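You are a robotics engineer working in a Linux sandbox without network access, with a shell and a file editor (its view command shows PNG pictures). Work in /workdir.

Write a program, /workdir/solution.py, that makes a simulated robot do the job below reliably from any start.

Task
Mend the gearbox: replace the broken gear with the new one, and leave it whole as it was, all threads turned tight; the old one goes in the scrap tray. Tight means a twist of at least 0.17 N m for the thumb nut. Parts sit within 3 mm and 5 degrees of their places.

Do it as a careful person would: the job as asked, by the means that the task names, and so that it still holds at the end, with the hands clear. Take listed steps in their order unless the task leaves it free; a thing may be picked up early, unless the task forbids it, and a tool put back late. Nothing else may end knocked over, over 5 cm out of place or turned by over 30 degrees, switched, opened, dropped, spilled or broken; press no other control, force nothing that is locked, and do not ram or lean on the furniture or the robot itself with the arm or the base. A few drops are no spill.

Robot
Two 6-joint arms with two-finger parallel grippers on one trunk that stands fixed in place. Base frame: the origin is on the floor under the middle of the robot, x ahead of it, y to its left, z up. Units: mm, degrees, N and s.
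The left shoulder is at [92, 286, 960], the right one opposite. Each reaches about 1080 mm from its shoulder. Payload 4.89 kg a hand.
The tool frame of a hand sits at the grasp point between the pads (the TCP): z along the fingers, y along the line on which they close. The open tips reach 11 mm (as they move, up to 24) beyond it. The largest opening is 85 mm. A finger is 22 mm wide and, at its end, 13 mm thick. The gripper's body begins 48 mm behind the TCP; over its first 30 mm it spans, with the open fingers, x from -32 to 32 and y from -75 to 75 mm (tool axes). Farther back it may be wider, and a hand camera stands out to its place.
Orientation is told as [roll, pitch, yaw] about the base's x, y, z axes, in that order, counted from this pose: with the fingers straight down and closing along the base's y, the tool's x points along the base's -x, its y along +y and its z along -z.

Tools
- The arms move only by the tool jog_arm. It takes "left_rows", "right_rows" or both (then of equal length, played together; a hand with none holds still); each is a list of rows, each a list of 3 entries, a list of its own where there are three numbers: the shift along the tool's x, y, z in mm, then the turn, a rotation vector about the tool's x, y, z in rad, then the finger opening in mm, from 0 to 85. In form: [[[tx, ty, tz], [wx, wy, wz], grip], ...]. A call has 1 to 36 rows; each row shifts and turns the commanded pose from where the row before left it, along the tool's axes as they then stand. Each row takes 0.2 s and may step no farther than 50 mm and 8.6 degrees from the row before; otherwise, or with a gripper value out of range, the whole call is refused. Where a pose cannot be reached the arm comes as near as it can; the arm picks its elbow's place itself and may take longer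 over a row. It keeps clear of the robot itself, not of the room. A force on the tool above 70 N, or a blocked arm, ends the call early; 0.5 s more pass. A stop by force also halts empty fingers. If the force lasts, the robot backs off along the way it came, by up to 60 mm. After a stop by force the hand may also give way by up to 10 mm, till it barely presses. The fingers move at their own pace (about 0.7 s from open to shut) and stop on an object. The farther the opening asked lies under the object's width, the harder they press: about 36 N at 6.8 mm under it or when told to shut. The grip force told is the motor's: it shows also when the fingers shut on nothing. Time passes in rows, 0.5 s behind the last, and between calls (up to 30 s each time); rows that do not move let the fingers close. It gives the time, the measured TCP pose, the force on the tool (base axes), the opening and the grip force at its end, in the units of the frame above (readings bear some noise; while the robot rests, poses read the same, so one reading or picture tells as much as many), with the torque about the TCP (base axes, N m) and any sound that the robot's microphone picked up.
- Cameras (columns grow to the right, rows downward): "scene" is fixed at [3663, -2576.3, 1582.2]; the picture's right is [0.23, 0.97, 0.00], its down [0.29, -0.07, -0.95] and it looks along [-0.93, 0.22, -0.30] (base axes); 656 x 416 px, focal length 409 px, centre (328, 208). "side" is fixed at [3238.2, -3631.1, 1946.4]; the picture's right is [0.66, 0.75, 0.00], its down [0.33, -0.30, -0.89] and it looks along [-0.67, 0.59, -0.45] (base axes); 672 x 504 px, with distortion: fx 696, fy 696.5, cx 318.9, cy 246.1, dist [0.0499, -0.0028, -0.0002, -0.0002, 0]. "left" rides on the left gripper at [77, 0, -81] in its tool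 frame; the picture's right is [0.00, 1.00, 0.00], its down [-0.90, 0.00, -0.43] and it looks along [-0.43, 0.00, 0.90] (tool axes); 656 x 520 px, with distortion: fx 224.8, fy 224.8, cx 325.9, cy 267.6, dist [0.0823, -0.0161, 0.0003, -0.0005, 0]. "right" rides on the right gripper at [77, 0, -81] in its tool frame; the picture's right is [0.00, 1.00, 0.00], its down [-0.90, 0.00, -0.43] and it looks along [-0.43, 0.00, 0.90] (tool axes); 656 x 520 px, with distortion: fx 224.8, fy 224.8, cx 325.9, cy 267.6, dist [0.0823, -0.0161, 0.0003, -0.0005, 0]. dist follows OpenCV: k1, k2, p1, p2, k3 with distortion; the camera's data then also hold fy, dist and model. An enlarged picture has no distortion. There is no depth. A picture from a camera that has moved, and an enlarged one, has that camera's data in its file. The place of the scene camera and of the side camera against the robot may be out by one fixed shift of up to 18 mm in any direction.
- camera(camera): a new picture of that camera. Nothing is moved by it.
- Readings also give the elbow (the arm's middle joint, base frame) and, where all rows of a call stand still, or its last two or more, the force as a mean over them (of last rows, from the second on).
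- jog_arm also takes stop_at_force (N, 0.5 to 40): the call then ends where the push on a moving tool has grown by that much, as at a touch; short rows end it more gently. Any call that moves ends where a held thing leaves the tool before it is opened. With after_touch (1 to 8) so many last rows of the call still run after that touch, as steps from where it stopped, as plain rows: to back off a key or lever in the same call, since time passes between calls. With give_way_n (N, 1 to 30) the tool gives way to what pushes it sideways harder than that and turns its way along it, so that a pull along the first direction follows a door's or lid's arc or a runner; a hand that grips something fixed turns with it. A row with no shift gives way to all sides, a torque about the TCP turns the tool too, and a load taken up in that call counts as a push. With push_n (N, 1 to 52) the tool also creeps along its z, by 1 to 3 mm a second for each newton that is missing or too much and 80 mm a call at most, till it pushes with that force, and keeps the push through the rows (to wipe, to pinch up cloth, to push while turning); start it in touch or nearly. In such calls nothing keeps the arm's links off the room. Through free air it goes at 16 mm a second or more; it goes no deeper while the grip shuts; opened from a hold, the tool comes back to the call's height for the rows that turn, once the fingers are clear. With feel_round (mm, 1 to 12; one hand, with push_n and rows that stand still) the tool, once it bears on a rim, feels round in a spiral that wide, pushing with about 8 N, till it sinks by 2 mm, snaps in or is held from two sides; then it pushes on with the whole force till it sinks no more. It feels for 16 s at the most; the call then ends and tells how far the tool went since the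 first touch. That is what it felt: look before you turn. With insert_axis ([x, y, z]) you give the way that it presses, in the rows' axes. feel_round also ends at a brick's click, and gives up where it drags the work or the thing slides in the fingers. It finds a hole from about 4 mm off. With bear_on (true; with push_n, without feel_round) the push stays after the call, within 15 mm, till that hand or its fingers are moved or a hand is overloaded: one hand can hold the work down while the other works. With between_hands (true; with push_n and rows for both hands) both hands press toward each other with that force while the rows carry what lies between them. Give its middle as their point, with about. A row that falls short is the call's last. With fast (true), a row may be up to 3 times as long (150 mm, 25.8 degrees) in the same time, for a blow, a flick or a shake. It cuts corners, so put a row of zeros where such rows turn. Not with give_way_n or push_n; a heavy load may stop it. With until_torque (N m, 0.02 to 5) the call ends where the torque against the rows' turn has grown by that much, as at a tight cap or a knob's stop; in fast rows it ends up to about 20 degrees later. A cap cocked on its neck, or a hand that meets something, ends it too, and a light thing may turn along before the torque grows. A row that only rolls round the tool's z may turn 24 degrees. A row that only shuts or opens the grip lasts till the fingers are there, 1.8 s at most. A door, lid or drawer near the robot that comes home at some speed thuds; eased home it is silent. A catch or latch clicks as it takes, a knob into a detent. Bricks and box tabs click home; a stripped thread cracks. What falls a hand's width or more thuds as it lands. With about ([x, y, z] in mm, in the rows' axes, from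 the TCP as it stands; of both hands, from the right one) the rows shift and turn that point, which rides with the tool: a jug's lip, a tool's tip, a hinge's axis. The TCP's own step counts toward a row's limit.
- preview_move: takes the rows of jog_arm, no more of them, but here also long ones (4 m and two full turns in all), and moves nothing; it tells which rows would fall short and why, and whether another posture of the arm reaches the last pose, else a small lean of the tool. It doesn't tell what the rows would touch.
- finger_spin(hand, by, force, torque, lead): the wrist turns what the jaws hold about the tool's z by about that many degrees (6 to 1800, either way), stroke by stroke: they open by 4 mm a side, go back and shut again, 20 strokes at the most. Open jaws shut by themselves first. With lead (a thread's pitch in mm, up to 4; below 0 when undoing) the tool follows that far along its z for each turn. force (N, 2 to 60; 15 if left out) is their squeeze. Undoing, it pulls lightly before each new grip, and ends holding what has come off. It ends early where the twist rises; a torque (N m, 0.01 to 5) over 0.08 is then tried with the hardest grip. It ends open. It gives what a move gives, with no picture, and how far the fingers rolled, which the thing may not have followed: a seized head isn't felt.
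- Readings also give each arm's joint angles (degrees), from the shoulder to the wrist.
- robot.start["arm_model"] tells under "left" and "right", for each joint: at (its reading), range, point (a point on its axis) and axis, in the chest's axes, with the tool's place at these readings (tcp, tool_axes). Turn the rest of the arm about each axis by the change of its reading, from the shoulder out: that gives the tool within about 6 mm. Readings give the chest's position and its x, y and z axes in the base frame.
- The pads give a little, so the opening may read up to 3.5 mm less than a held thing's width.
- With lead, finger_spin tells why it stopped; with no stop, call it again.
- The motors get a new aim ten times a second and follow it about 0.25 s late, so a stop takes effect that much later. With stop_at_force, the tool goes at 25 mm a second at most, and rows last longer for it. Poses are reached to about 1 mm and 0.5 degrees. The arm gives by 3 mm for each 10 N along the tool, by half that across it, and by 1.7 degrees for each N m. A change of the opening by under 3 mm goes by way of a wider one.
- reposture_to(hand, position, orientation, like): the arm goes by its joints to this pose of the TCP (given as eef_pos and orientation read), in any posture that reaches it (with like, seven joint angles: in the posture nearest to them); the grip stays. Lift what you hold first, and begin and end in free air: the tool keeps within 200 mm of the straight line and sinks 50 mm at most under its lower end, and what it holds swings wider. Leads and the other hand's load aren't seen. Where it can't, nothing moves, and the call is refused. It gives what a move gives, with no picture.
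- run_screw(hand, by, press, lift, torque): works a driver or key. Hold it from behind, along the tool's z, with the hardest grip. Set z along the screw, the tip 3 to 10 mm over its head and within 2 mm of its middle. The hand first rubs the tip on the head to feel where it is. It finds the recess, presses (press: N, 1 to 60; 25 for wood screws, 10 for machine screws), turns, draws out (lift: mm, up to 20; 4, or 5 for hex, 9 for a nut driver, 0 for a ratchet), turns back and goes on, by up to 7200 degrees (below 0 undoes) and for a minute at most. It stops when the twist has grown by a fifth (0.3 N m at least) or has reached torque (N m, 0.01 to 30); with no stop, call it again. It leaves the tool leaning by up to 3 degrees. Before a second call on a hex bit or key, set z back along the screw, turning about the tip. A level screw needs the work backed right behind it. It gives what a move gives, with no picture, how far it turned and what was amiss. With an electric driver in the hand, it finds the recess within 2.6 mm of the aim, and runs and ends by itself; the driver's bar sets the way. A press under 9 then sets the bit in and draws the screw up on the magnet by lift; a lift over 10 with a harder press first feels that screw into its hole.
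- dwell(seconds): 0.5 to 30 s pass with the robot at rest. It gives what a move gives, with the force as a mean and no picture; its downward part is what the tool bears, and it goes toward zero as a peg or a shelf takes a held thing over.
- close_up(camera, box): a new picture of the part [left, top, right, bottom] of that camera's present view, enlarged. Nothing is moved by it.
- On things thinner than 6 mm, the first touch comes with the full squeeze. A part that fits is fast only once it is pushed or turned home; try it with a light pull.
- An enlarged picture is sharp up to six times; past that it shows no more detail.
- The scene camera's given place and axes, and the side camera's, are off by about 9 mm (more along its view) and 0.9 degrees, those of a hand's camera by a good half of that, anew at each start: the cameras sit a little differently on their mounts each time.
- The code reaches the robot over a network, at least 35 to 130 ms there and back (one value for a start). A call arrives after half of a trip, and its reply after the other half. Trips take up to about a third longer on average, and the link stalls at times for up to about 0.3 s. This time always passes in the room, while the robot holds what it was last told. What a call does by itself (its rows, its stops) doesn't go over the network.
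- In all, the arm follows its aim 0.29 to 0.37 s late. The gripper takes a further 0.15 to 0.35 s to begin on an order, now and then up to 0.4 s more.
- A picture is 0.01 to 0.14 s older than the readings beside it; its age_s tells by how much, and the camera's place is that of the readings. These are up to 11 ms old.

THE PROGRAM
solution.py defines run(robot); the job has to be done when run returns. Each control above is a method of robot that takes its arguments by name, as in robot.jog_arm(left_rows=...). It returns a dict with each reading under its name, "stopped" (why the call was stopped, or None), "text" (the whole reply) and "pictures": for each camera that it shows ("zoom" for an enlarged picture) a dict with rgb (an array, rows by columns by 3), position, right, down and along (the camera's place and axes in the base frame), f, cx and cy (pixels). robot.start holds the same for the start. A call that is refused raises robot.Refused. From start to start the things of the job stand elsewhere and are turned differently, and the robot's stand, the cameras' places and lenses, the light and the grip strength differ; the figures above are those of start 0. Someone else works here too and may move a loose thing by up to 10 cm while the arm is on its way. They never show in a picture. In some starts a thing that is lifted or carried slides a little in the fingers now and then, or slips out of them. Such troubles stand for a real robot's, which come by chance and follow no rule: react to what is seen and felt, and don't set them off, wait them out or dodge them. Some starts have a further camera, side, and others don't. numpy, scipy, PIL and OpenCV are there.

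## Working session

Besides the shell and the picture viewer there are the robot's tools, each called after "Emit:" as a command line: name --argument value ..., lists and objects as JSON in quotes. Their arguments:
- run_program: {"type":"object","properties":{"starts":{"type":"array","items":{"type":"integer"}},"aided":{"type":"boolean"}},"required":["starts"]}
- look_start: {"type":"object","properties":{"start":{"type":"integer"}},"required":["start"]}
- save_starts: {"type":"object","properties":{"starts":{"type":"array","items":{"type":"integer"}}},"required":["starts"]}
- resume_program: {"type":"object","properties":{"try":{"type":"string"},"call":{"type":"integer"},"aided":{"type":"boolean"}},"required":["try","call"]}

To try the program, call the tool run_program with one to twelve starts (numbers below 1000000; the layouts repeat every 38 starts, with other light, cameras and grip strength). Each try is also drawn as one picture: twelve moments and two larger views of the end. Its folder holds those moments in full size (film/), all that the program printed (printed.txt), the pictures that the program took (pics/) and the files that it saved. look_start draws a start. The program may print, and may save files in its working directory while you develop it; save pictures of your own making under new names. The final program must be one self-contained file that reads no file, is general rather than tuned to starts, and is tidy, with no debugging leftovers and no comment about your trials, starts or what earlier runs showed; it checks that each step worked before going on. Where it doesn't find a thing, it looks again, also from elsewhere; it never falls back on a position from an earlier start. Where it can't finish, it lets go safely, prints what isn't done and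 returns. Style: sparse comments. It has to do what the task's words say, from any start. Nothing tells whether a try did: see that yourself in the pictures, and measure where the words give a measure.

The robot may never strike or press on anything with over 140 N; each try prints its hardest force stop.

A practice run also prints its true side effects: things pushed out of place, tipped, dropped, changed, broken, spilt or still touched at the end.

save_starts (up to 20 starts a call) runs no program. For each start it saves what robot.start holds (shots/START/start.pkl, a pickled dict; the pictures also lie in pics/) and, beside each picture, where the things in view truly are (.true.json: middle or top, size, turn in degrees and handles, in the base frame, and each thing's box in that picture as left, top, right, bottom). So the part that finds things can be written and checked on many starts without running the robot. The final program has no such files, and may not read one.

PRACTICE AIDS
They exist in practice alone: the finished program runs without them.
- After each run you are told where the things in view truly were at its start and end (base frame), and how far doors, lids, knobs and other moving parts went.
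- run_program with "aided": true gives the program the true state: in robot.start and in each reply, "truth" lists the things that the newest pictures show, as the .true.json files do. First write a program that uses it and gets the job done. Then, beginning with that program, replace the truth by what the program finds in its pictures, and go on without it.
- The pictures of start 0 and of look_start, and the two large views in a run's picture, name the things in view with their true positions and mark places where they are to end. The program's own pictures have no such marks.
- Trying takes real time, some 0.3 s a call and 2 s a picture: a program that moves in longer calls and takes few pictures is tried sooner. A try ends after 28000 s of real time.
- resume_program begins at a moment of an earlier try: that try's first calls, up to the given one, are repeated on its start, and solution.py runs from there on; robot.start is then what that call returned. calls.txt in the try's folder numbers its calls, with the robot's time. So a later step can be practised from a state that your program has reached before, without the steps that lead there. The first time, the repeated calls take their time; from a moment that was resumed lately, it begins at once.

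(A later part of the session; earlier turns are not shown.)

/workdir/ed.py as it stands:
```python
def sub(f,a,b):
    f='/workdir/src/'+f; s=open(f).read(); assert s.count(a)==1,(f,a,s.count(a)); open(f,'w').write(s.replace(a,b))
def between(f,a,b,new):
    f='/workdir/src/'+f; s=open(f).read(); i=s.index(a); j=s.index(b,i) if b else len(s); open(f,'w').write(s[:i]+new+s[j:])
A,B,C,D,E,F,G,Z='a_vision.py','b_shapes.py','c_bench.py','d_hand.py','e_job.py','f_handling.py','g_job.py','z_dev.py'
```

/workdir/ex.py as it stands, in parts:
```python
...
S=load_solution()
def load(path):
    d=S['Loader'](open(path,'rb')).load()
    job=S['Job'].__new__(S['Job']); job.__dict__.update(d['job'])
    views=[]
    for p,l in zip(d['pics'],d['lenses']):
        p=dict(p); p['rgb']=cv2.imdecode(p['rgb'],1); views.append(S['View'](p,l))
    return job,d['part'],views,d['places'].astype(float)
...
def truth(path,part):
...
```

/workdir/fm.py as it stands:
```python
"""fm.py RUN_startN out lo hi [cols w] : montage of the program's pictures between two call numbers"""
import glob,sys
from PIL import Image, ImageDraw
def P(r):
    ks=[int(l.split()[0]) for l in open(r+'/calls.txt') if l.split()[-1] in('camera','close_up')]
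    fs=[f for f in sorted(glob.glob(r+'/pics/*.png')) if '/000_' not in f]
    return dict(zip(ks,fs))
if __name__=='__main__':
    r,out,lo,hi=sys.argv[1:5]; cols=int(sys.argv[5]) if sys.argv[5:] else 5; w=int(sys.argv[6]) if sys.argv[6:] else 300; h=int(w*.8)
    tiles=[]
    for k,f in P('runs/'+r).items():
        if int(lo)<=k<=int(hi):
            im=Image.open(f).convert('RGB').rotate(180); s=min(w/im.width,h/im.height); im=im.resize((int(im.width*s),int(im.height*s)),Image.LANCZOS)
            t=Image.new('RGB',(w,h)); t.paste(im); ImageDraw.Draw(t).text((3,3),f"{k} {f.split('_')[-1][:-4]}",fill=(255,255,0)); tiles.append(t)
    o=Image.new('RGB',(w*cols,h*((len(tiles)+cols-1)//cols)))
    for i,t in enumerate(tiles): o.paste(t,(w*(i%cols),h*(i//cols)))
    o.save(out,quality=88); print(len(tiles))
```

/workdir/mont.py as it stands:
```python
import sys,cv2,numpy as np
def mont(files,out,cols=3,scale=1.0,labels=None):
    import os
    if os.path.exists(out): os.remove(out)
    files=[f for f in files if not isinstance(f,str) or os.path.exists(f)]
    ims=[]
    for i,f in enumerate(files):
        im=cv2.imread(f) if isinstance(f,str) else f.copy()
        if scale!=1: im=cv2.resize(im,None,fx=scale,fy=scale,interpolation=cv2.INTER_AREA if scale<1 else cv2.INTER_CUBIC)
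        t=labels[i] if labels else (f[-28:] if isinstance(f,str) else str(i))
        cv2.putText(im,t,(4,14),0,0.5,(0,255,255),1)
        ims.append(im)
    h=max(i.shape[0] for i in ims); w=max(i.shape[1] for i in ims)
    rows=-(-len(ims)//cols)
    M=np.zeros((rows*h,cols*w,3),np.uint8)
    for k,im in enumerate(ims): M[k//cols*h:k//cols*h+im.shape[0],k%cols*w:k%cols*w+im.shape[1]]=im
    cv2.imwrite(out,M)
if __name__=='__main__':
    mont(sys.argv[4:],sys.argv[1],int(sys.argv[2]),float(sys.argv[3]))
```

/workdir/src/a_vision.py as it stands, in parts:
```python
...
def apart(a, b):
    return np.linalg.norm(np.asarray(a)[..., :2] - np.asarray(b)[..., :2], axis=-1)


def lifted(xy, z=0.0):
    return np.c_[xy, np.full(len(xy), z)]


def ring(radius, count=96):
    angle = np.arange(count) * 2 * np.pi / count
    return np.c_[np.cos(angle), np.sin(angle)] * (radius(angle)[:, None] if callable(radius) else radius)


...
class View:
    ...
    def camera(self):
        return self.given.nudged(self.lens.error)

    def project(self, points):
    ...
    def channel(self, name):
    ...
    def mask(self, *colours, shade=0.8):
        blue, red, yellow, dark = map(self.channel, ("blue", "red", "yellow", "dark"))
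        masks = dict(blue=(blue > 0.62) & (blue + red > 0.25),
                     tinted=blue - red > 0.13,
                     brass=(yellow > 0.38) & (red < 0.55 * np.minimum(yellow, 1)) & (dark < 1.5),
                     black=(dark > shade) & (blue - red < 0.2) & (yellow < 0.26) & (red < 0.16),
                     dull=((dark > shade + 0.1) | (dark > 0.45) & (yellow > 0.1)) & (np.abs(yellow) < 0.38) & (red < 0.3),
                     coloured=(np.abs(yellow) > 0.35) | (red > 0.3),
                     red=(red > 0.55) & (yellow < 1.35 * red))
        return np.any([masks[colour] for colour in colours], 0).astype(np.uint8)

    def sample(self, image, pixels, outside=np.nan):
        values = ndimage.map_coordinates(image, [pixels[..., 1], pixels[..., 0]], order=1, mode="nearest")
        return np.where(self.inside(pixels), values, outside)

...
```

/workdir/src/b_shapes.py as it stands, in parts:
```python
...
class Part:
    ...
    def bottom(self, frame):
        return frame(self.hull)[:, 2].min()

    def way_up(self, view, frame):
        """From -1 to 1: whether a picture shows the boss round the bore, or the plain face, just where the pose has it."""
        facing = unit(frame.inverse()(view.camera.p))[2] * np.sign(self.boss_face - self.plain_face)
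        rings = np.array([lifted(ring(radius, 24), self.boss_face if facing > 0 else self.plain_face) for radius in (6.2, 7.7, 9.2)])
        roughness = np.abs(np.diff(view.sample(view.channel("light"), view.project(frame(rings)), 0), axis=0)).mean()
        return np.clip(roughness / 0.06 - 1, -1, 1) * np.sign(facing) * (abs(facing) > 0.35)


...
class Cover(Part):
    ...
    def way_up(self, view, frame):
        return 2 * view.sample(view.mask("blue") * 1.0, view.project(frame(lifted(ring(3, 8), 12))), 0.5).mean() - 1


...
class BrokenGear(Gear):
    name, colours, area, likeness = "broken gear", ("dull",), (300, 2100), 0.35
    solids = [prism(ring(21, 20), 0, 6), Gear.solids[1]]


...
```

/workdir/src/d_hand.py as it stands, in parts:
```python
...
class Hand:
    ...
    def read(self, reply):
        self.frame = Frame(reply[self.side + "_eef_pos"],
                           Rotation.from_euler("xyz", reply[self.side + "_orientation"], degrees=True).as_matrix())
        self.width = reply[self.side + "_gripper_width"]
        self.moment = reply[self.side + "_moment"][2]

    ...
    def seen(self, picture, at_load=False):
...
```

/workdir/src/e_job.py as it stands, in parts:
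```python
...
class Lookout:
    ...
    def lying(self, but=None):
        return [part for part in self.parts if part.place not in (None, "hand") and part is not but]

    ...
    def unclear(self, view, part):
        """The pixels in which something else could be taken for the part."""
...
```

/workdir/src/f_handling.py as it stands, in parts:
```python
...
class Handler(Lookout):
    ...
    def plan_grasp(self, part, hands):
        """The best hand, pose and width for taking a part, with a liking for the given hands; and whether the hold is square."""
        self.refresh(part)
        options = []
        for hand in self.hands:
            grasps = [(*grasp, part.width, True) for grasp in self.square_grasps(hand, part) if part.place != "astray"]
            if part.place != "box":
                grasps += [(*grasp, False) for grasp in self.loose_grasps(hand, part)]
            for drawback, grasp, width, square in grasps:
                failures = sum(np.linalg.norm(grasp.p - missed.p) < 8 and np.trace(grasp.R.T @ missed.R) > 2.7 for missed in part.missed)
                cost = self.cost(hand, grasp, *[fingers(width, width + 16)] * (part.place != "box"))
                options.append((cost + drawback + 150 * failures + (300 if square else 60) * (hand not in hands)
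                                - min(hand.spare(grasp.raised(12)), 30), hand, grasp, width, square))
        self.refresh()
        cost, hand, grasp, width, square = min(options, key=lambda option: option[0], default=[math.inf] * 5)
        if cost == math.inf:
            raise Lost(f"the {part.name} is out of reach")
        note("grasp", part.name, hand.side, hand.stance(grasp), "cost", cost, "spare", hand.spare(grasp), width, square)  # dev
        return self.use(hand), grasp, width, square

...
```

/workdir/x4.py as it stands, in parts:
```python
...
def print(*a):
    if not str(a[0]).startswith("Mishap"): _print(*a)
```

```bash
cd /workdir && cat ex.py; cat > ex8.py <<'E'
from ex import *
import io, fm, pk
os.makedirs('v/ex',exist_ok=True)
S['note']=lambda *a: print('  ',*a)
class R: pass
job,k=S['restore'](R(),open('runs/036_start105/state3.pkl','rb').read())
P=fm.P('runs/035_start105')
part=job.old; part.place=None; job.nuts[1].frame=S['Frame']([760,-104,job.bench.z]);job.nuts[0].frame=S['Frame']([762,209,job.bench.z]); job.cover.frame=S['Frame']([670,76,job.bench.z],-90)
hand=job.hands[1]
for ks in ((100,102,104),(120,122,124),(138,140,142),(158,160,162)):
    views=[hand.seen(pk.pic(P[k])) for k in ks]
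    places=np.array([690,-101,job.bench.z])+np.mgrid[-28:29:4.0,-28:29:4.0,5:40:4.0].reshape(3,-1).T
    os.chdir('v/ex'); S['DEV']['calls']=ks[0]; S['note']=lambda *a:None
    found=S['fallen_poses'](views,[job.unclear(v,part) for v in views],part,places); os.chdir('../..')
    print(ks)
    for f,s in sorted(found,key=lambda x:-x[1])[:4]:
        print('  ',f(part.middle*S['UP']).round(1),f.R[:,2].round(2),round(f.tilt),round(s),'bottom',round(part.bottom(f)-job.bench.z,1),[round(float(part.way_up(v,f)),2) for v in views])
E
python ex8.py
```

```text
import sys,glob,re,io,os,time,numpy as np,cv2
def load_solution():
    src=''.join(open(f).read() for f in sorted(glob.glob('/workdir/src/[a-z]_*.py')))
    g={'__name__':'sol'}; exec(compile(src,'sol','exec'),g); return g
S=load_solution()
def load(path):
    d=S['Loader'](open(path,'rb')).load()
    job=S['Job'].__new__(S['Job']); job.__dict__.update(d['job'])
    views=[]
    for p,l in zip(d['pics'],d['lenses']):
        p=dict(p); p['rgb']=cv2.imdecode(p['rgb'],1); views.append(S['View'](p,l))
    return job,d['part'],views,d['places'].astype(float)
NAMES={'thumb nut':'thumb nut','cover':'gear cover','new gear':'new gear','broken gear':'broken gear'}
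def truth(path,part):
    k=int(path[-7:-4]) if path[-8]=='_' else int(path[-8:-4]); r=os.path.dirname(path)
    out=[]
    for l in open(r+'/truth.txt'):
        kk=int(re.match(r'\[(\d+)\]',l).group(1))
        if k-5<=kk<=k:
            for a,y,t in re.findall(NAMES[part.name]+r' \[([^\]]*)\] (\S+) (\d+)',l):
                c=(tuple(float(x) for x in a.split(',')),y,int(t))
                if c not in out: out.append(c)
    return out
if __name__=='__main__':
    for f in sorted(glob.glob(sys.argv[1])):
        job,part,views,places=load(f)
        T=[t for t in truth(f,part) if np.linalg.norm(places-np.array(t[0]),axis=1).min()<8 and not (t[0][2]>858 and t[0][2]<864)]
        print(f[5:],part.name,len(views),len(places),T)
(100, 102, 104)
   [693.5 -83.6 749.8] [0.04 0.01 1.  ] 2 7259 bottom 3.9 [0.71, -0.29, 0.5]
   [693.3 -82.2 745. ] [-0.05  0.02 -1.  ] 177 6567 bottom -5.4 [-0.97, -0.07, -0.04]
(120, 122, 124)
   [692.7 -85.7 747.9] [0.21 0.21 0.95] 18 6307 bottom -4.0 [0.4, 0.92, -0.46]
(138, 140, 142)
   [694.1 -86.9 750.1] [0.05 0.02 1.  ] 3 6901 bottom 3.9 [-0.38, -0.18, 0.2]
   [693.8 -84.9 744.3] [-0.07  0.02 -1.  ] 176 6350 bottom -6.2 [0.06, -0.96, -0.47]
(158, 160, 162)
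   [693.8 -85.5 747.8] [0.01 0.05 1.  ] 3 7201 bottom 1.6 [0.46, 1.0, 1.0]
   [691.1 -84.9 744.6] [-0.29  0.04 -0.96] 163 6355 bottom -7.2 [-0.21, 0.51, 0.13]
```

```bash
cd /workdir && ls v/ex | grep -E "sil_(100|120|138|158)"; python mont.py v/a.jpg 1 1.6 v/ex/sil_100a.jpg v/ex/sil_138a.jpg
```

```text
sil_100a.jpg
sil_100b.jpg
sil_120a.jpg
sil_120b.jpg
sil_138.jpg
sil_138a.jpg
sil_138b.jpg
sil_158.jpg
sil_158a.jpg
sil_158b.jpg
```

View /workdir/v/a.jpg

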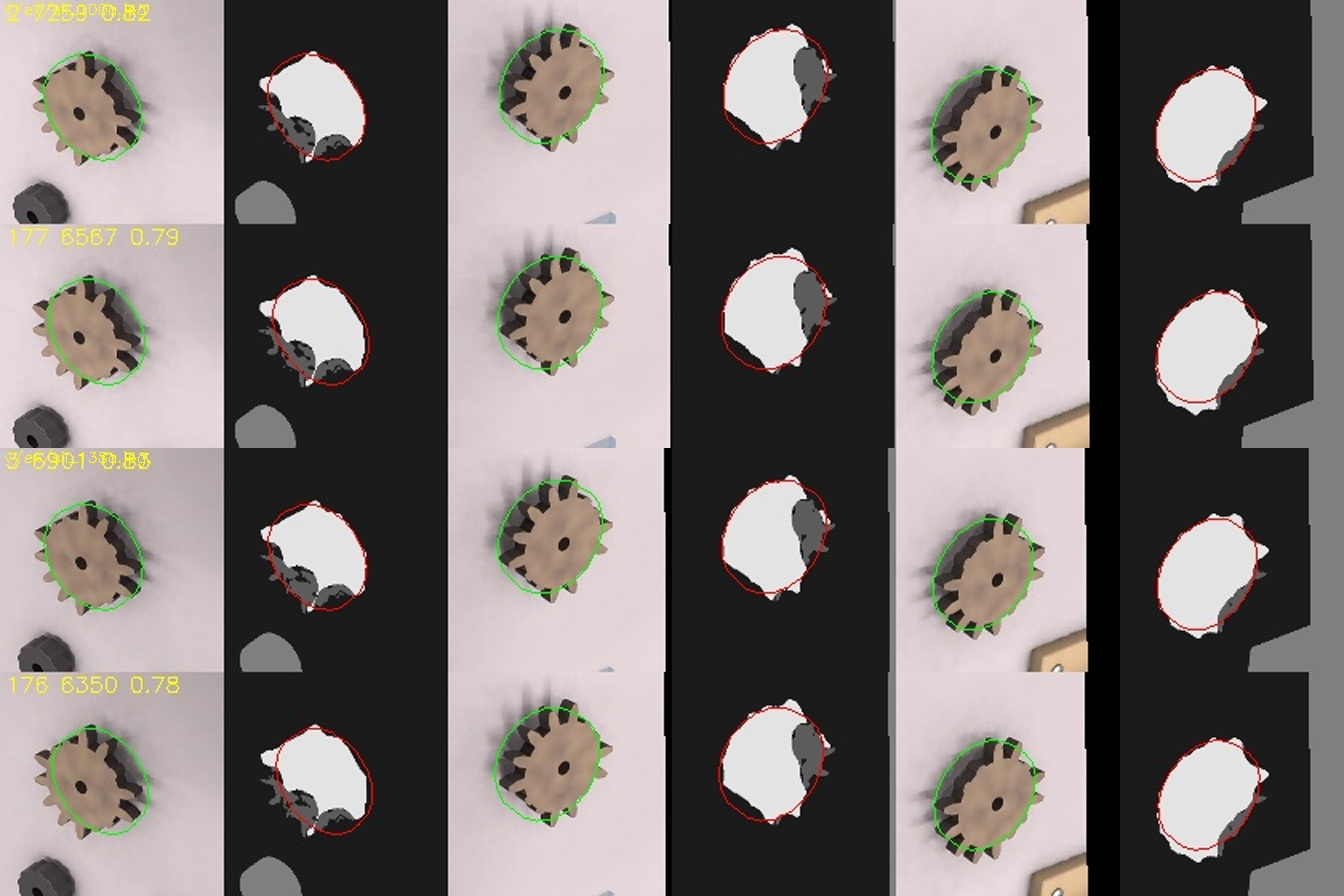

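```bash
cd /workdir && cat ex6.py | head -40; ls runs/*/truth.txt | wc -l; ls runs/*/exam_*.pkl | wc -l; grep -n "STEP 5" -A22 runs/036_start110/log.txt | cut -c1-230
```

```text
from ex import *
os.makedirs('v/ex',exist_ok=True)
notes=[]
S['note']=lambda *a: notes.append(a)
for f in sys.argv[1:]:
    job,part,views,places=load(f)
    if not views: continue
    known=[p.frame.p for p in job.lying(part) if type(p) is type(part)]
    T=[t for t in truth(f,part) if np.linalg.norm(places-np.array(t[0]),axis=1).min()<10 and all(S['apart'](t[0],k)>8 for k in known)]
    S['DEV']['calls']=int(f[-7:-4]); del notes[:]
    t=time.time(); os.chdir('v/ex')
    found=S['fallen_poses'](views,[job.unclear(v,part) for v in views],part,places); os.chdir('../..')
    h={'thumb nut':6.5,'cover':9}.get(part.name,7.5)
    found=sorted(found,key=lambda x:-x[1]); ag=max([n[4] for n in notes if n[0]=='silhouette'],default=0)
    if found and T:
        e=found[0][0]([0,0,h])-T[0][0]; ok=np.linalg.norm(e)<3.5 and abs(found[0][0].tilt-T[0][2])<12
    else: ok=not found and not T
    if ok and (ag>0.78 or ag<0.55): print('.',end='',flush=True); continue
    out=' | '.join(f"{(fr([0,0,h])-T[0][0]).round(1) if T else fr.p.round()} t{fr.tilt:.0f} s{sc:.0f}" for fr,sc in found[:2])
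    print('\n','ok ' if ok else 'BAD',f[5:8],f[-15:-4],part.name[-3:],[t[2] for t in T],out,round(ag,2),end='')
40
335
148:[117] === STEP 5
149-[117] grasp cover right [671.17 -15.52 768.42  -0.06   0.     0.  ] cost -26.71 spare 194.42 16 True
150-[118]     629.50 jog_arm {'right_rows': 17} r [670.8, -16.2, 812.2] [-0.2, 0.1, -0.2] F[0.4, -0.8, 1.0] M[-0.01, 0.0, 0.03] w32.4 g0.0 
151-[119]      close_up {'camera': 'right', 'box': [166, 98, 496, 400]}  
152-[119] locate cover [671.22 -15.85 738.8 ] -90.05 blob [ 1.07 -0.21  0.62] was [-0.06  0.33  0.62] 1.00
153-[120]     631.20 jog_arm {'right_rows': 2} r [670.8, -16.3, 782.7] [-0.2, 0.1, -0.2] F[0.7, -0.1, -0.3] M[-0.01, -0.03, -0.03] w32.4 g0.1 
154-[121]     633.00 jog_arm {'right_rows': 5, 'stop_at_force': 8} r [671.3, -15.1, 768.4] [-0.2, 0.1, -0.2] F[-0.8, 0.8, -0.7] M[0.02, -0.02, -0.02] w32.4 g0.0 
155-[122]     634.60 jog_arm {'right_rows': 2} r [671.3, -15.1, 768.5] [-0.2, 0.1, -0.2] F[0.4, -0.1, -0.7] M[0.0, -0.01, 0.03] w15.7 g44.1 
156-[123]     636.00 jog_arm {'right_rows': 3, 'stop_at_force': 20} r [670.7, -16.3, 777.8] [-0.2, 0.1, -0.2] F[-0.4, 0.1, 0.8] M[-0.02, -0.02, -0.01] w15.7 g43.7 
157-[124]     637.10 jog_arm {'right_rows': 2} r [670.8, -16.6, 790.2] [-0.2, 0.1, -0.2] F[0.5, 1.3, -0.1] M[0.03, 0.03, -0.01] w15.7 g43.7 
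158-[125]     641.40 jog_arm {'right_rows': 17} r [790.9, -0.7, 908.1] [-0.2, 0.1, -0.2] F[-0.6, -0.3, -0.5] M[-0.01, 0.0, 0.02] w15.7 g43.3 
159-[126]      close_up {'camera': 'right', 'box': [112, 250, 550, 389]}  
160-[126] inspect cover [ -0.08  -0.02 -29.57] [-0.1   0.07  0.01] was [ -0.36   0.   -29.09] 0.96
161-[127]     643.90 jog_arm {'right_rows': 6} r [791.3, -1.7, 898.6] [-1.1, 0.3, -0.2] F[0.5, 0.3, -0.7] M[0.01, 0.0, 0.02] w15.7 g44.0 
162-[128]     649.20 jog_arm {'right_rows': 23, 'stop_at_force': 8} r [790.4, -0.2, 880.1] [-0.6, 0.2, -0.1] F[-1.6, -1.9, 5.9] M[0.28, 0.01, 0.03] w15.7 g43.2 
163-[128] inserted cover 0.11 [-0.15  0.45  0.12]
164-[129]     651.20 jog_arm {'right_rows': 2} r [790.4, -0.3, 880.1] [-0.6, 0.2, -0.2] F[0.9, -0.9, 0.3] M[0.0, -0.02, 0.03] w29.4 g0.1 
165-[130]     654.00 jog_arm {'right_rows': 10} r [790.7, 0.7, 925.6] [-1.1, 0.1, -0.2] F[0.1, 0.6, -0.2] M[0.01, 0.0, -0.03] w29.4 g0.0 
166-[131]      close_up {'camera': 'right', 'box': [171, 219, 489, 335]}  
167-[131] seat cover [ 0.1   0.2  -0.15] 0.39 0.12 1.00
168-[131] === STEP 6
169-[131] grasp thumb nut left [760.22 165.01 765.92 -45.03   0.     0.  ] cost -24.88 spare 182.13 24.50 True
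170-[132]     660.20 jog_arm {'right_rows': 12} r [448.9, -329.1, 1101.9] [-0.2, 0.0, -0.1] F[-0.1, -0.5, 0.8] M[-0.01, 0.0, 0.01] w29.4 g0.0 
```

```bash
cd /workdir && nproc && cat > reg.py <<'E'
"""regression of fallen_poses on saved exams that have truth; prints one line per exam"""
from ex import *
from multiprocessing import Pool
os.makedirs('v/ex',exist_ok=True)
S['note']=lambda *a: None; S['show_silhouettes']=lambda *a: None
def one(f):
    try:
        job,part,views,places=load(f)
        if not views or (KIND and part.name not in KIND): return None
        known=[p.frame.p for p in job.lying(part) if type(p) is type(part)]
        T=[t for t in truth(f,part) if np.linalg.norm(places-np.array(t[0]),axis=1).min()<10 and all(S['apart'](t[0],k)>8 for k in known)]
        found=sorted(S['fallen_poses'](views,[job.unclear(v,part) for v in views],part,places),key=lambda x:-x[1])
    except Exception as e: return f'{f[5:-4]} ERR {e!r}'[:100]
    h={'thumb nut':6.5,'cover':9}.get(part.name,7.5)
    if found and T:
        e=found[0][0]([0,0,h])-T[0][0]; ok=np.linalg.norm(e)<3.5 and abs(found[0][0].tilt-T[0][2])<12
    else: ok=not found and not T
    out=' | '.join(f"{(fr([0,0,h])-T[0][0]).round(1) if T else fr.p.round()} t{fr.tilt:.0f} s{sc:.0f}" for fr,sc in found[:2])
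    return f"{'ok ' if ok else 'BAD'} {f[5:-4]} {part.name} {[t[2] for t in T]} {out}"
KIND=sys.argv[1].split(',') if sys.argv[1:] else None
fs=[f for f in sorted(glob.glob('runs/*/exam_*.pkl')) if os.path.exists(os.path.dirname(f)+'/truth.txt')]
with Pool(4) as p:
    for r in p.imap(one,fs):
        if r: print(r,flush=True)
E
OMP_NUM_THREADS=1 python reg.py "broken gear" > v/reg_old.txt; wc -l v/reg_old.txt; cut -c1-150 v/reg_old.txt | grep -v "\[\] $"
cat > solution.py <<'E'
def run(robot):
    print(robot.start["text"][:900])
    robot.camera(camera="right"); robot.camera(camera="left")
E
```

```text
2
25 v/reg_old.txt
ok  021_start4/exam_138 broken gear [0] [ 0.1  1.4 -1.9] t1 s10644 | [ -0.1   1.4 -10.4] t179 s8703
ok  021_start9/exam_235 broken gear [0] [1.4 0.6 1.5] t1 s10074 | [ 1.6  0.1 -8.9] t177 s8320
ok  022_start11/exam_216 broken gear [0] [-0.4  0.4  0.7] t1 s7657 | [-3.3  0.3 -0.2] t31 s6453
ok  022_start9/exam_194 broken gear [0] [-0.1  0.7  0.9] t0 s9799 | [-2.6  1.2  1.5] t33 s8652
ok  023_start13/exam_176 broken gear [5] [-1.8 -1.1 -2.4] t12 s9420 | [-2.6 -1.6 -7.7] t173 s7666
ok  023_start13/exam_189 broken gear [5] [-0.  -1.3 -2. ] t2 s9994 | [-1.1 -1.1 -9.4] t179 s8073
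ok  023_start13/exam_199 broken gear [5] [-1.7 -1.6 -1.5] t4 s9860 | [-1.4 -1.5 -8.9] t178 s8040
ok  023_start13/exam_209 broken gear [5] [-1.  -1.6 -1.7] t1 s10059 | [-1.7 -1.7 -8.9] t177 s8046
ok  023_start13/exam_219 broken gear [5] [-0.3 -1.6 -2.3] t1 s10091 | [-1.1 -1.1 -9.6] t179 s8125
ok  023_start13/exam_234 broken gear [5] [-0.2 -1.4 -1.9] t1 s10113 | [-2.  -1.5 -7.9] t176 s7922
ok  023_start13/exam_244 broken gear [5] [-0.7 -1.6 -1.1] t2 s10072 | [ -0.9  -1.5 -10.5] t179 s8274
ok  023_start13/exam_254 broken gear [5] [-0.7 -1.5 -2.1] t1 s10038 | [-1.7 -1.6 -9.7] t178 s8095
ok  023_start13/exam_264 broken gear [5] [-0.8 -1.7 -2.4] t1 s10442
BAD 023_start13/exam_279 broken gear [5] [-1.2 -1.7 -9.5] t178 s8250
BAD 023_start13/exam_294 broken gear [5] 
ok  023_start13/exam_316 broken gear [0] [ 0.8 -0.5 -1.6] t1 s9245
ok  023_start20/exam_118 broken gear [180] [-1.6  0.5 -2.4] t178 s9802 | [-1.1  0.5  6.7] t3 s8698
```

Emit:
resume_program --try "035_start110" --call 125

```text
start 110: the program ran to its end; ended at 637 s after 2 calls; force stops 0; side effects: none; picture: runs/037_start110/film.png
truly, at the start (base frame, mm): small gear middle [790.0, 36.0, 842.0], turned -72.0 degrees; small gear middle [790.0, -37.0, 842.0], turned -72.0 degrees; new gear middle [856.0, -196.0, 747.0], turned 158.0 degrees; gear cover middle [790.0, 0.0, 860.0], turned -90.0 degrees; thumb nut middle [790.0, 68.0, 862.0], turned -90.0 degrees; thumb nut middle [790.0, -68.0, 862.0], turned -90.0 degrees; broken gear middle [790.0, 0.0, 842.0], turned -90.0 degrees; scrap top [801.0, 307.0, 744.0], turned -96.0 degrees
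truly, at the end (base frame, mm): small gear middle [790.0, 36.0, 842.0], turned -72.0 degrees; small gear middle [790.0, -37.0, 842.0], turned -72.0 degrees; new gear middle [790.0, 0.0, 842.0], turned -116.0 degrees; gear cover middle [669.0, -16.0, 749.0], turned -89.0 degrees; thumb nut middle [763.0, 166.0, 746.0], turned -151.0 degrees; thumb nut middle [759.0, -165.0, 746.0], turned -31.0 degrees; broken gear middle [811.0, 308.0, 751.0], turned -29.0 degrees; scrap top [801.0, 307.0, 744.0], turned -96.0 degrees; leaflet middle [1098.0, 101.0, 873.0], turned -85.0 degrees; orange ball middle [983.0, -231.0, 765.0], turned 135.0 degrees; ball dish middle [983.0, -231.0, 749.0], turned -128.0 degrees; scrap tray middle [801.0, 307.0, 754.0], turned -96.0 degrees
time_s: 636.9
left_eef_pos: [453.3, 333.3, 1094.8]
left_orientation: [0.3, -0.1, -0.6]
left_ft_force: [-0.5, -0.4, -0.6]
left_mean force: [0.15, 0.06, 0.1]
left_moment: [0.01, 0.01, -0.02]
left_gripper_width: 29.8
left_grip_force: 0.0
left_joint angles: [-6.8, -15.1, 0.0, 110.0, 95.1, 90.3, -7.4]
left_elbow: [-50.7, 401.8, 1370.1]
right_eef_pos: [792.8, -1.7, 910.9]
right_orientation: [-0.2, 0.2, -0.2]
right_ft_force: [0.5, 0.6, -1.1]
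right_mean force: [0.23, 0.25, -0.11]
right_moment: [0.01, -0.01, -0.01]
right_gripper_width: 0.0
right_grip_force: 31.9
right_joint angles: [20.6, 54.5, 0.0, 43.3, 97.6, 90.1, 20.8]
right_elbow: [380.1, -291.0, 1206.7]
right joints allow a turn about the tool's z of: [150.0, -190.0]
chest position: [0.1, 0.1, 960.3]
chest axes: [[1.0, 0.0, 0.0], [0.0, 1.0, 0.0], [0.0, 0.0, 1.0]]
```

```bash
cd /workdir && python - <<'E'
from ed import *
sub(B,'''"broken gear", ("dull",), (300, 2100), 0.35''','''"broken gear", ("dull", "brass"), (300, 2100), 0.35''')
E
python ex8.py; OMP_NUM_THREADS=1 python reg.py "broken gear" > v/reg_new.txt; diff v/reg_old.txt v/reg_new.txt | grep '^>' | cut -c1-150;  python mont.py v/a.jpg 1 1.3 v/ex/sil_100a.jpg v/ex/sil_158a.jpg
```

```text
(100, 102, 104)
   [693.6 -83.8 750. ] [ 0.04 -0.    1.  ] 2 8361 bottom 4.1 [0.34, -0.33, 0.18]
   [693.8 -82.6 745.5] [-0.06  0.03 -1.  ] 176 7958 bottom -5.0 [-1.0, -0.29, 0.55]
   [693.5 -81.5 745. ] [ 0.08  0.55 -0.83] 146 6151 bottom -7.7 [0.26, -0.35, -1.0]
(120, 122, 124)
   [693.6 -85.  748.4] [0.02 0.05 1.  ] 3 9091 bottom 2.2 [1.0, 0.98, 0.96]
   [693.3 -85.1 746. ] [-0.01  0.07 -1.  ] 176 8455 bottom -4.5 [-0.97, 0.58, 0.68]
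(138, 140, 142)
   [693.8 -85.8 745.5] [-0.06  0.04 -1.  ] 176 7988 bottom -5.0 [-1.0, 0.17, 0.49]
   [694.2 -86.8 750.2] [0.03 0.01 1.  ] 2 7933 bottom 4.6 [-0.57, -0.17, -0.31]
   [694.  -85.9 746.9] [ 0.21  0.51 -0.83] 146 6548 bottom -5.7 [-0.32, 0.55, 0.2]
(158, 160, 162)
   [693.3 -83.8 747.6] [0.   0.02 1.  ] 1 8019 bottom 2.2 [0.31, 1.0, 1.0]
   [693.8 -84.5 744.5] [-0.07  0.17 -0.98] 170 7213 bottom -6.8 [0.37, -0.76, -0.61]
   [690.2 -85.5 745.2] [-0.53 -0.1  -0.84] 147 6363 bottom -7.6 [-0.1, 0.53, -0.0]
> ok  021_start4/exam_138 broken gear [0] [ 0.   1.6 -1.9] t1 s10645 | [ -0.1   1.6 -10.7] t178 s8712
> ok  021_start9/exam_235 broken gear [0] [1.4 0.6 1.5] t1 s10076 | [ 1.6  0.1 -8.9] t177 s8322
> ok  022_start11/exam_216 broken gear [0] [-0.5  0.1  0.7] t1 s7954 | [-2.8 -0.7 -0.3] t31 s6761
> ok  022_start9/exam_194 broken gear [0] [-0.1  0.7  0.9] t0 s9832 | [-3.   0.8  0.1] t32 s8691
> ok  023_start13/exam_176 broken gear [5] [-1.8 -1.1 -2.4] t12 s9423 | [-2.6 -1.6 -7.7] t173 s7668
> ok  023_start13/exam_189 broken gear [5] [-0.  -1.3 -2. ] t2 s9997 | [-1.1 -1.1 -9.4] t179 s8075
> ok  023_start13/exam_199 broken gear [5] [-1.7 -1.6 -1.5] t4 s9861 | [-1.4 -1.5 -8.9] t178 s8041
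> ok  023_start13/exam_209 broken gear [5] [-1.  -1.6 -1.7] t1 s10060 | [-1.7 -1.7 -8.9] t177 s8047
> ok  023_start13/exam_219 broken gear [5] [-0.3 -1.6 -2.3] t1 s10106 | [-1.7 -1.3 -8.5] t177 s7991
> ok  023_start13/exam_254 broken gear [5] [-0.7 -1.5 -2.1] t1 s10045 | [-1.7 -1.6 -9.7] t178 s8101
```

View /workdir/v/a.jpg

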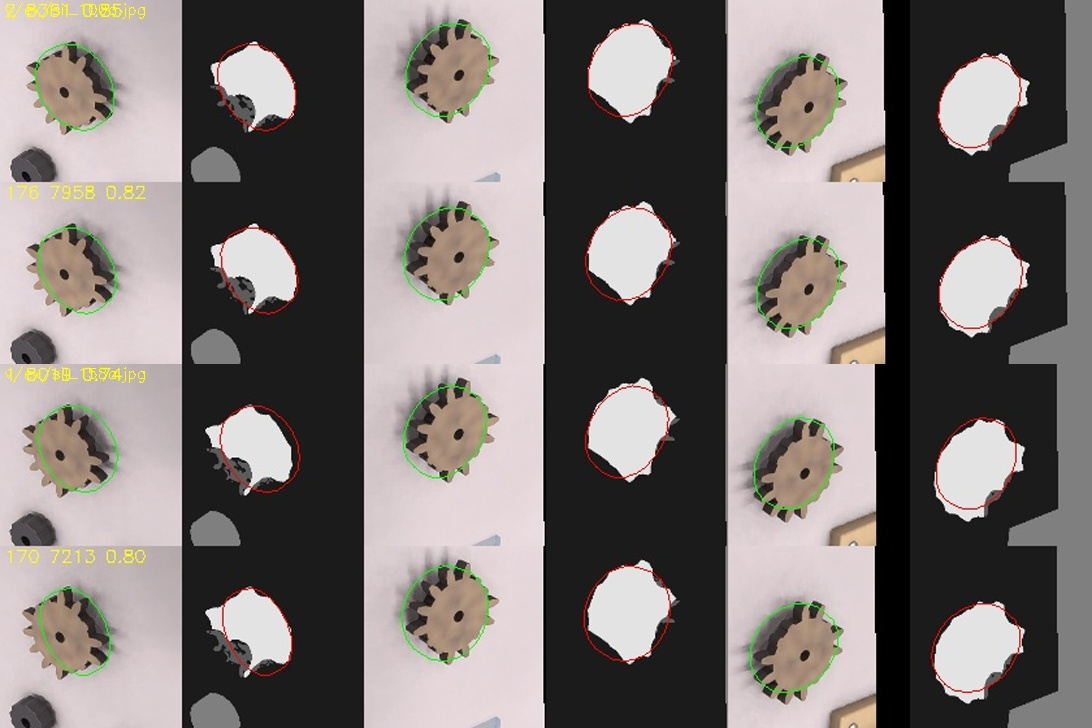

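```bash
cd /workdir && cat > ex9.py <<'E'
from ex import *
import fm, pk
class R: pass
job,k=S['restore'](R(),open('runs/036_start105/state3.pkl','rb').read())
P=fm.P('runs/035_start105'); hand=job.hands[1]; ring,lifted=S['ring'],S['lifted']
def stats(v,pts):
    return ' '.join(f"{c} {np.percentile(v.sample(v.channel(c),v.project(pts)),[3,50,97]).round(2)}" for c in ('yellow','red','dark'))
for k in (100,102,158):
    v=hand.seen(pk.pic(P[k])); c=np.array([693.5,-84,job.bench.z+15])
    print(k,'face',stats(v,c+np.vstack([lifted(ring(r,24)) for r in (6,9,12,14)])))
    print(k,'far ',stats(v,c+np.vstack([lifted(ring(r,24),-15) for r in (45,)])))
print(hand.lens.white)
for f in ('021_start4/exam_138','021_start9/exam_235','022_start11/exam_216','023_start20/exam_118','023_start13/exam_316'):
    f='runs/'+f+'.pkl'; job,part,views,places=load(f); T=truth(f,part)[0]
    c=np.array(T[0])+[0,0,7.5 if T[2]>90 else -1.5]
    print(f[5:],T[2],stats(views[0],c+np.vstack([lifted(ring(r,24)) for r in (11,13,15)])))
E
python ex9.py
```

```text
100 face yellow [0.32 0.36 0.39] red [0.13 0.15 0.18] dark [0.32 0.41 0.51]
100 far  yellow [-0.    0.    0.01] red [0.   0.01 0.02] dark [-0.    0.03  0.19]
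102 face yellow [0.32 0.36 0.4 ] red [0.14 0.16 0.18] dark [0.36 0.43 0.55]
102 far  yellow [-0.    0.    0.01] red [0.01 0.01 0.02] dark [-0.01  0.04  0.13]
158 face yellow [0.31 0.36 0.39] red [0.13 0.16 0.18] dark [0.33 0.41 0.53]
158 far  yellow [-0.    0.    0.01] red [0.01 0.01 0.02] dark [0.   0.03 0.21]
[1.05 0.97 0.98]
021_start4/exam_138.pkl 0 yellow [0.15 0.33 1.1 ] red [0.07 0.13 0.97] dark [0.19 0.55 0.73]
021_start9/exam_235.pkl 0 yellow [0.24 0.3  0.82] red [0.11 0.14 0.69] dark [0.35 0.65 0.92]
022_start11/exam_216.pkl 0 yellow [0.27 0.34 0.86] red [0.13 0.15 0.71] dark [0.29 0.53 0.82]
023_start20/exam_118.pkl 180 yellow [0.28 0.32 0.36] red [0.11 0.14 0.15] dark [0.34 0.46 0.59]
023_start13/exam_316.pkl 0 yellow [0.26 0.31 0.92] red [0.11 0.13 0.76] dark [0.16 0.56 0.8 ]
```

```bash
cd /workdir && OMP_NUM_THREADS=1 python reg.py "new gear" > v/reg_old_new.txt; python - <<'E'
from ed import *
sub(A,'''dull=((dark > shade + 0.1) | (dark > 0.45) & (yellow > 0.1)) & (np.abs(yellow) < 0.38) & (red < 0.3),''',
'''dull=((dark > shade + 0.1) | (dark > 0.45) & (yellow > 0.1) | (dark > 0.22) & (yellow > 0.24))
                     & (np.abs(yellow) < 0.42) & (red < 0.3),''')
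E
python ex8.py; OMP_NUM_THREADS=1 python reg.py "broken gear" > v/reg_new.txt; grep -v "start13/exam_2[0-6]" v/reg_new.txt | grep -v "^ok.*\[\] $" | cut -c1-150
```

```text
(100, 102, 104)
   [693.9 -84.3 746.9] [ 0.   -0.02 -1.  ] 179 10261 bottom -3.3 [0.64, 0.49, 0.57]
   [694.1 -84.3 751.3] [-0.    0.02  1.  ] 1 9101 bottom 5.7 [-0.66, -0.57, -0.67]
   [694.4 -84.  747.8] [ 0.41  0.32 -0.85] 149 8320 bottom -4.9 [0.71, 0.61, 0.66]
   [692.8 -83.2 747.9] [-0.11  0.51 -0.86] 149 7529 bottom -4.7 [-0.0, 0.5, 0.64]
(120, 122, 124)
   [693.7 -86.9 747.2] [-0.01 -0.02 -1.  ] 179 10316 bottom -3.0 [0.65, 0.57, 0.65]
   [693.9 -87.  751.3] [-0.01  0.03  1.  ] 2 9086 bottom 5.6 [-0.66, -0.55, -0.65]
   [693.2 -86.2 748.1] [ 0.23  0.45 -0.86] 149 8246 bottom -4.5 [0.62, 0.53, 0.58]
   [692.7 -87.6 751. ] [-0.31 -0.4   0.86] 31 7405 bottom -5.3 [-0.71, -0.56, -0.6]
(138, 140, 142)
   [694.3 -87.2 746.9] [-0.   -0.01 -1.  ] 179 10550 bottom -3.2 [0.66, 0.52, 0.66]
   [693.9 -87.2 750.9] [-0.    0.02  1.  ] 1 9333 bottom 5.4 [-0.66, -0.56, -0.6]
   [694.5 -86.4 747.1] [ 0.33  0.41 -0.85] 149 8492 bottom -5.5 [0.73, 0.56, 0.59]
   [692.7 -88.3 751.3] [-0.43 -0.29  0.85] 31 7588 bottom -5.2 [-0.69, -0.56, -0.58]
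(158, 160, 162)
   [694.5 -86.8 746.9] [ 0.01 -0.02 -1.  ] 179 10397 bottom -3.3 [0.64, 0.41, 0.54]
   [694.2 -87.2 751.5] [0.01 0.03 1.  ] 2 9257 bottom 5.9 [-0.68, -0.59, -0.6]
   [694.4 -86.3 747.8] [ 0.4   0.34 -0.85] 148 8458 bottom -4.9 [0.7, 0.6, 0.61]
   [693.4 -87.5 750.5] [-0.32 -0.4   0.86] 31 7621 bottom -5.8 [-0.68, -0.45, -0.25]
ok  021_start4/exam_138 broken gear [0] [ 0.1  1.5 -1.6] t0 s10787 | [-0.5  1.4 -9.3] t179 s8759
ok  021_start9/exam_235 broken gear [0] [0.7 0.6 2.2] t1 s10218 | [-0.1  2.6 -0.6] t32 s8753
ok  022_start11/exam_216 broken gear [0] [-0.2 -0.1  1.2] t1 s8308 | [-3.2  0.7  0.3] t31 s6893
ok  022_start9/exam_194 broken gear [0] [-0.   1.1  0.6] t0 s9986 | [-2.9  0.3 -0.1] t32 s8830
ok  023_start13/exam_176 broken gear [5] [-0.5 -1.8 -1.5] t1 s10322 | [ -0.6  -1.8 -10.4] t180 s8421
ok  023_start13/exam_189 broken gear [5] [-0.4 -1.7 -1.8] t2 s10222 | [ -0.7  -2.1 -10.2] t178 s8351
ok  023_start13/exam_199 broken gear [5] [-0.7 -1.7 -1.5] t1 s10252 | [-2.3 -1.4 -8.4] t177 s8094
ok  023_start13/exam_279 broken gear [5] [-0.4 -1.5 -1.9] t2 s10255 | [ -0.8  -2.  -10.1] t176 s8294
BAD 023_start13/exam_294 broken gear [5] 
ok  023_start13/exam_316 broken gear [0] [ 0.6 -0.5 -1.2] t0 s9577
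ok  023_start20/exam_118 broken gear [180] [-1.3  0.8 -2.1] t178 s10720 | [-1.2  0.7  6.9] t2 s9479
```

```bash
cd /workdir && OMP_NUM_THREADS=1 python reg.py "new gear" > v/reg_new_new.txt; grep -c ^ok v/reg_old_new.txt v/reg_new_new.txt; grep -h BAD v/reg_old_new.txt | cut -c1-150; echo; grep -h BAD v/reg_new_new.txt | cut -c1-150; grep -E "\[1[4-8][0-9]\]" v/reg_new_new.txt | cut -c1-150
```

```text
v/reg_old_new.txt:8
v/reg_new_new.txt:9
BAD 021_start9/exam_258 new gear [0] [-1.1  3.7  2.1] t4 s9020 | [-0.2  1.7 -8.5] t178 s7749
BAD 023_start20/exam_158 new gear [32] [-0.   1.8 -2.4] t6 s8126 | [-0.6  0.2 -2.8] t38 s7450

BAD 023_start20/exam_158 new gear [32] [-1.1  2.8 -2.1] t21 s7953 | [-0.6  4.1 -3.5] t12 s7155
```

```bash
cd /workdir && python - <<'E'
from ed import *
sub(F,'''                failures = sum(np.linalg.norm(grasp.p - missed.p) < 8 and np.trace(grasp.R.T @ missed.R) > 2.7 for missed in part.missed)
''','''                failures = sum((np.linalg.norm(grasp.p - missed.p) < 8 and np.trace(grasp.R.T @ missed.R) > 2.7)
                               + 1.7 * (apart(grasp.p, missed.p) < 25 and width == tried) for missed, tried in part.missed)
''')
E
grep -n "miss(" src/*.py; python fm.py 035_start101 v/a.jpg 78 150 6 250; awk '{printf "%s:%s:%s ", $1,$2,substr($4,1,3)}' runs/035_start101/calls.txt | cut -d' ' -f84-150
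```

```text
src/f_handling.py:74:    def miss(self, part, grasp, why):
src/f_handling.py:83:            self.miss(part, grasp, "the arm fell short")
src/f_handling.py:85:            self.miss(part, grasp, "the fingers met something")
src/f_handling.py:92:            self.miss(part, grasp, "the fingers missed it")
src/f_handling.py:99:            self.miss(part, grasp, "it is stuck")
src/f_handling.py:120:                self.miss(part, grasp, "it did not come off its thread")
11
84:556.7:jog 85:559.8:jog 86:561.3:jog 87:562.8:jog 88:566.5:jog 89:567.6:jog 90:569.3:jog 91:571.0:jog 92:572.8:jog 93:573.9:jog 94:578.5:jog 95:578.6:clo 96:580.0:jog 97:581.1:jog 98:584.4:jog 99:585.9:jog 100:588.6:jog 101:588.6:clo 102:591.6:jog 103:591.7:clo 104:596.9:jog 105:596.9:clo 106:598.6:jog 107:600.3:jog 108:602.2:jog 109:603.5:jog 110:604.6:jog 111:609.9:jog 112:609.9:clo 113:612.1:jog 114:614.6:jog 115:617.3:jog 116:619.8:jog 117:622.5:jog 118:625.0:jog 119:627.7:jog 120:630.2:jog 121:632.9:jog 122:635.5:jog 123:638.1:jog 124:640.6:jog 125:643.4:jog 126:645.9:jog 127:648.6:jog 128:657.9:jog 129:665.6:jog 130:667.7:jog 131:667.7:clo 132:670.1:jog 133:672.1:jog 134:674.8:jog 135:676.7:jog 136:679.4:jog 137:679.5:clo 138:688.1:jog 139:688.2:clo 140:689.7:jog 141:691.4:jog 142:693.1:jog 143:694.4:jog 144:695.5:jog 145:699.7:jog 146:699.8:clo 147:702.1:jog 148:707.4:jog 149:709.4:jog 150:711.9:jog
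```

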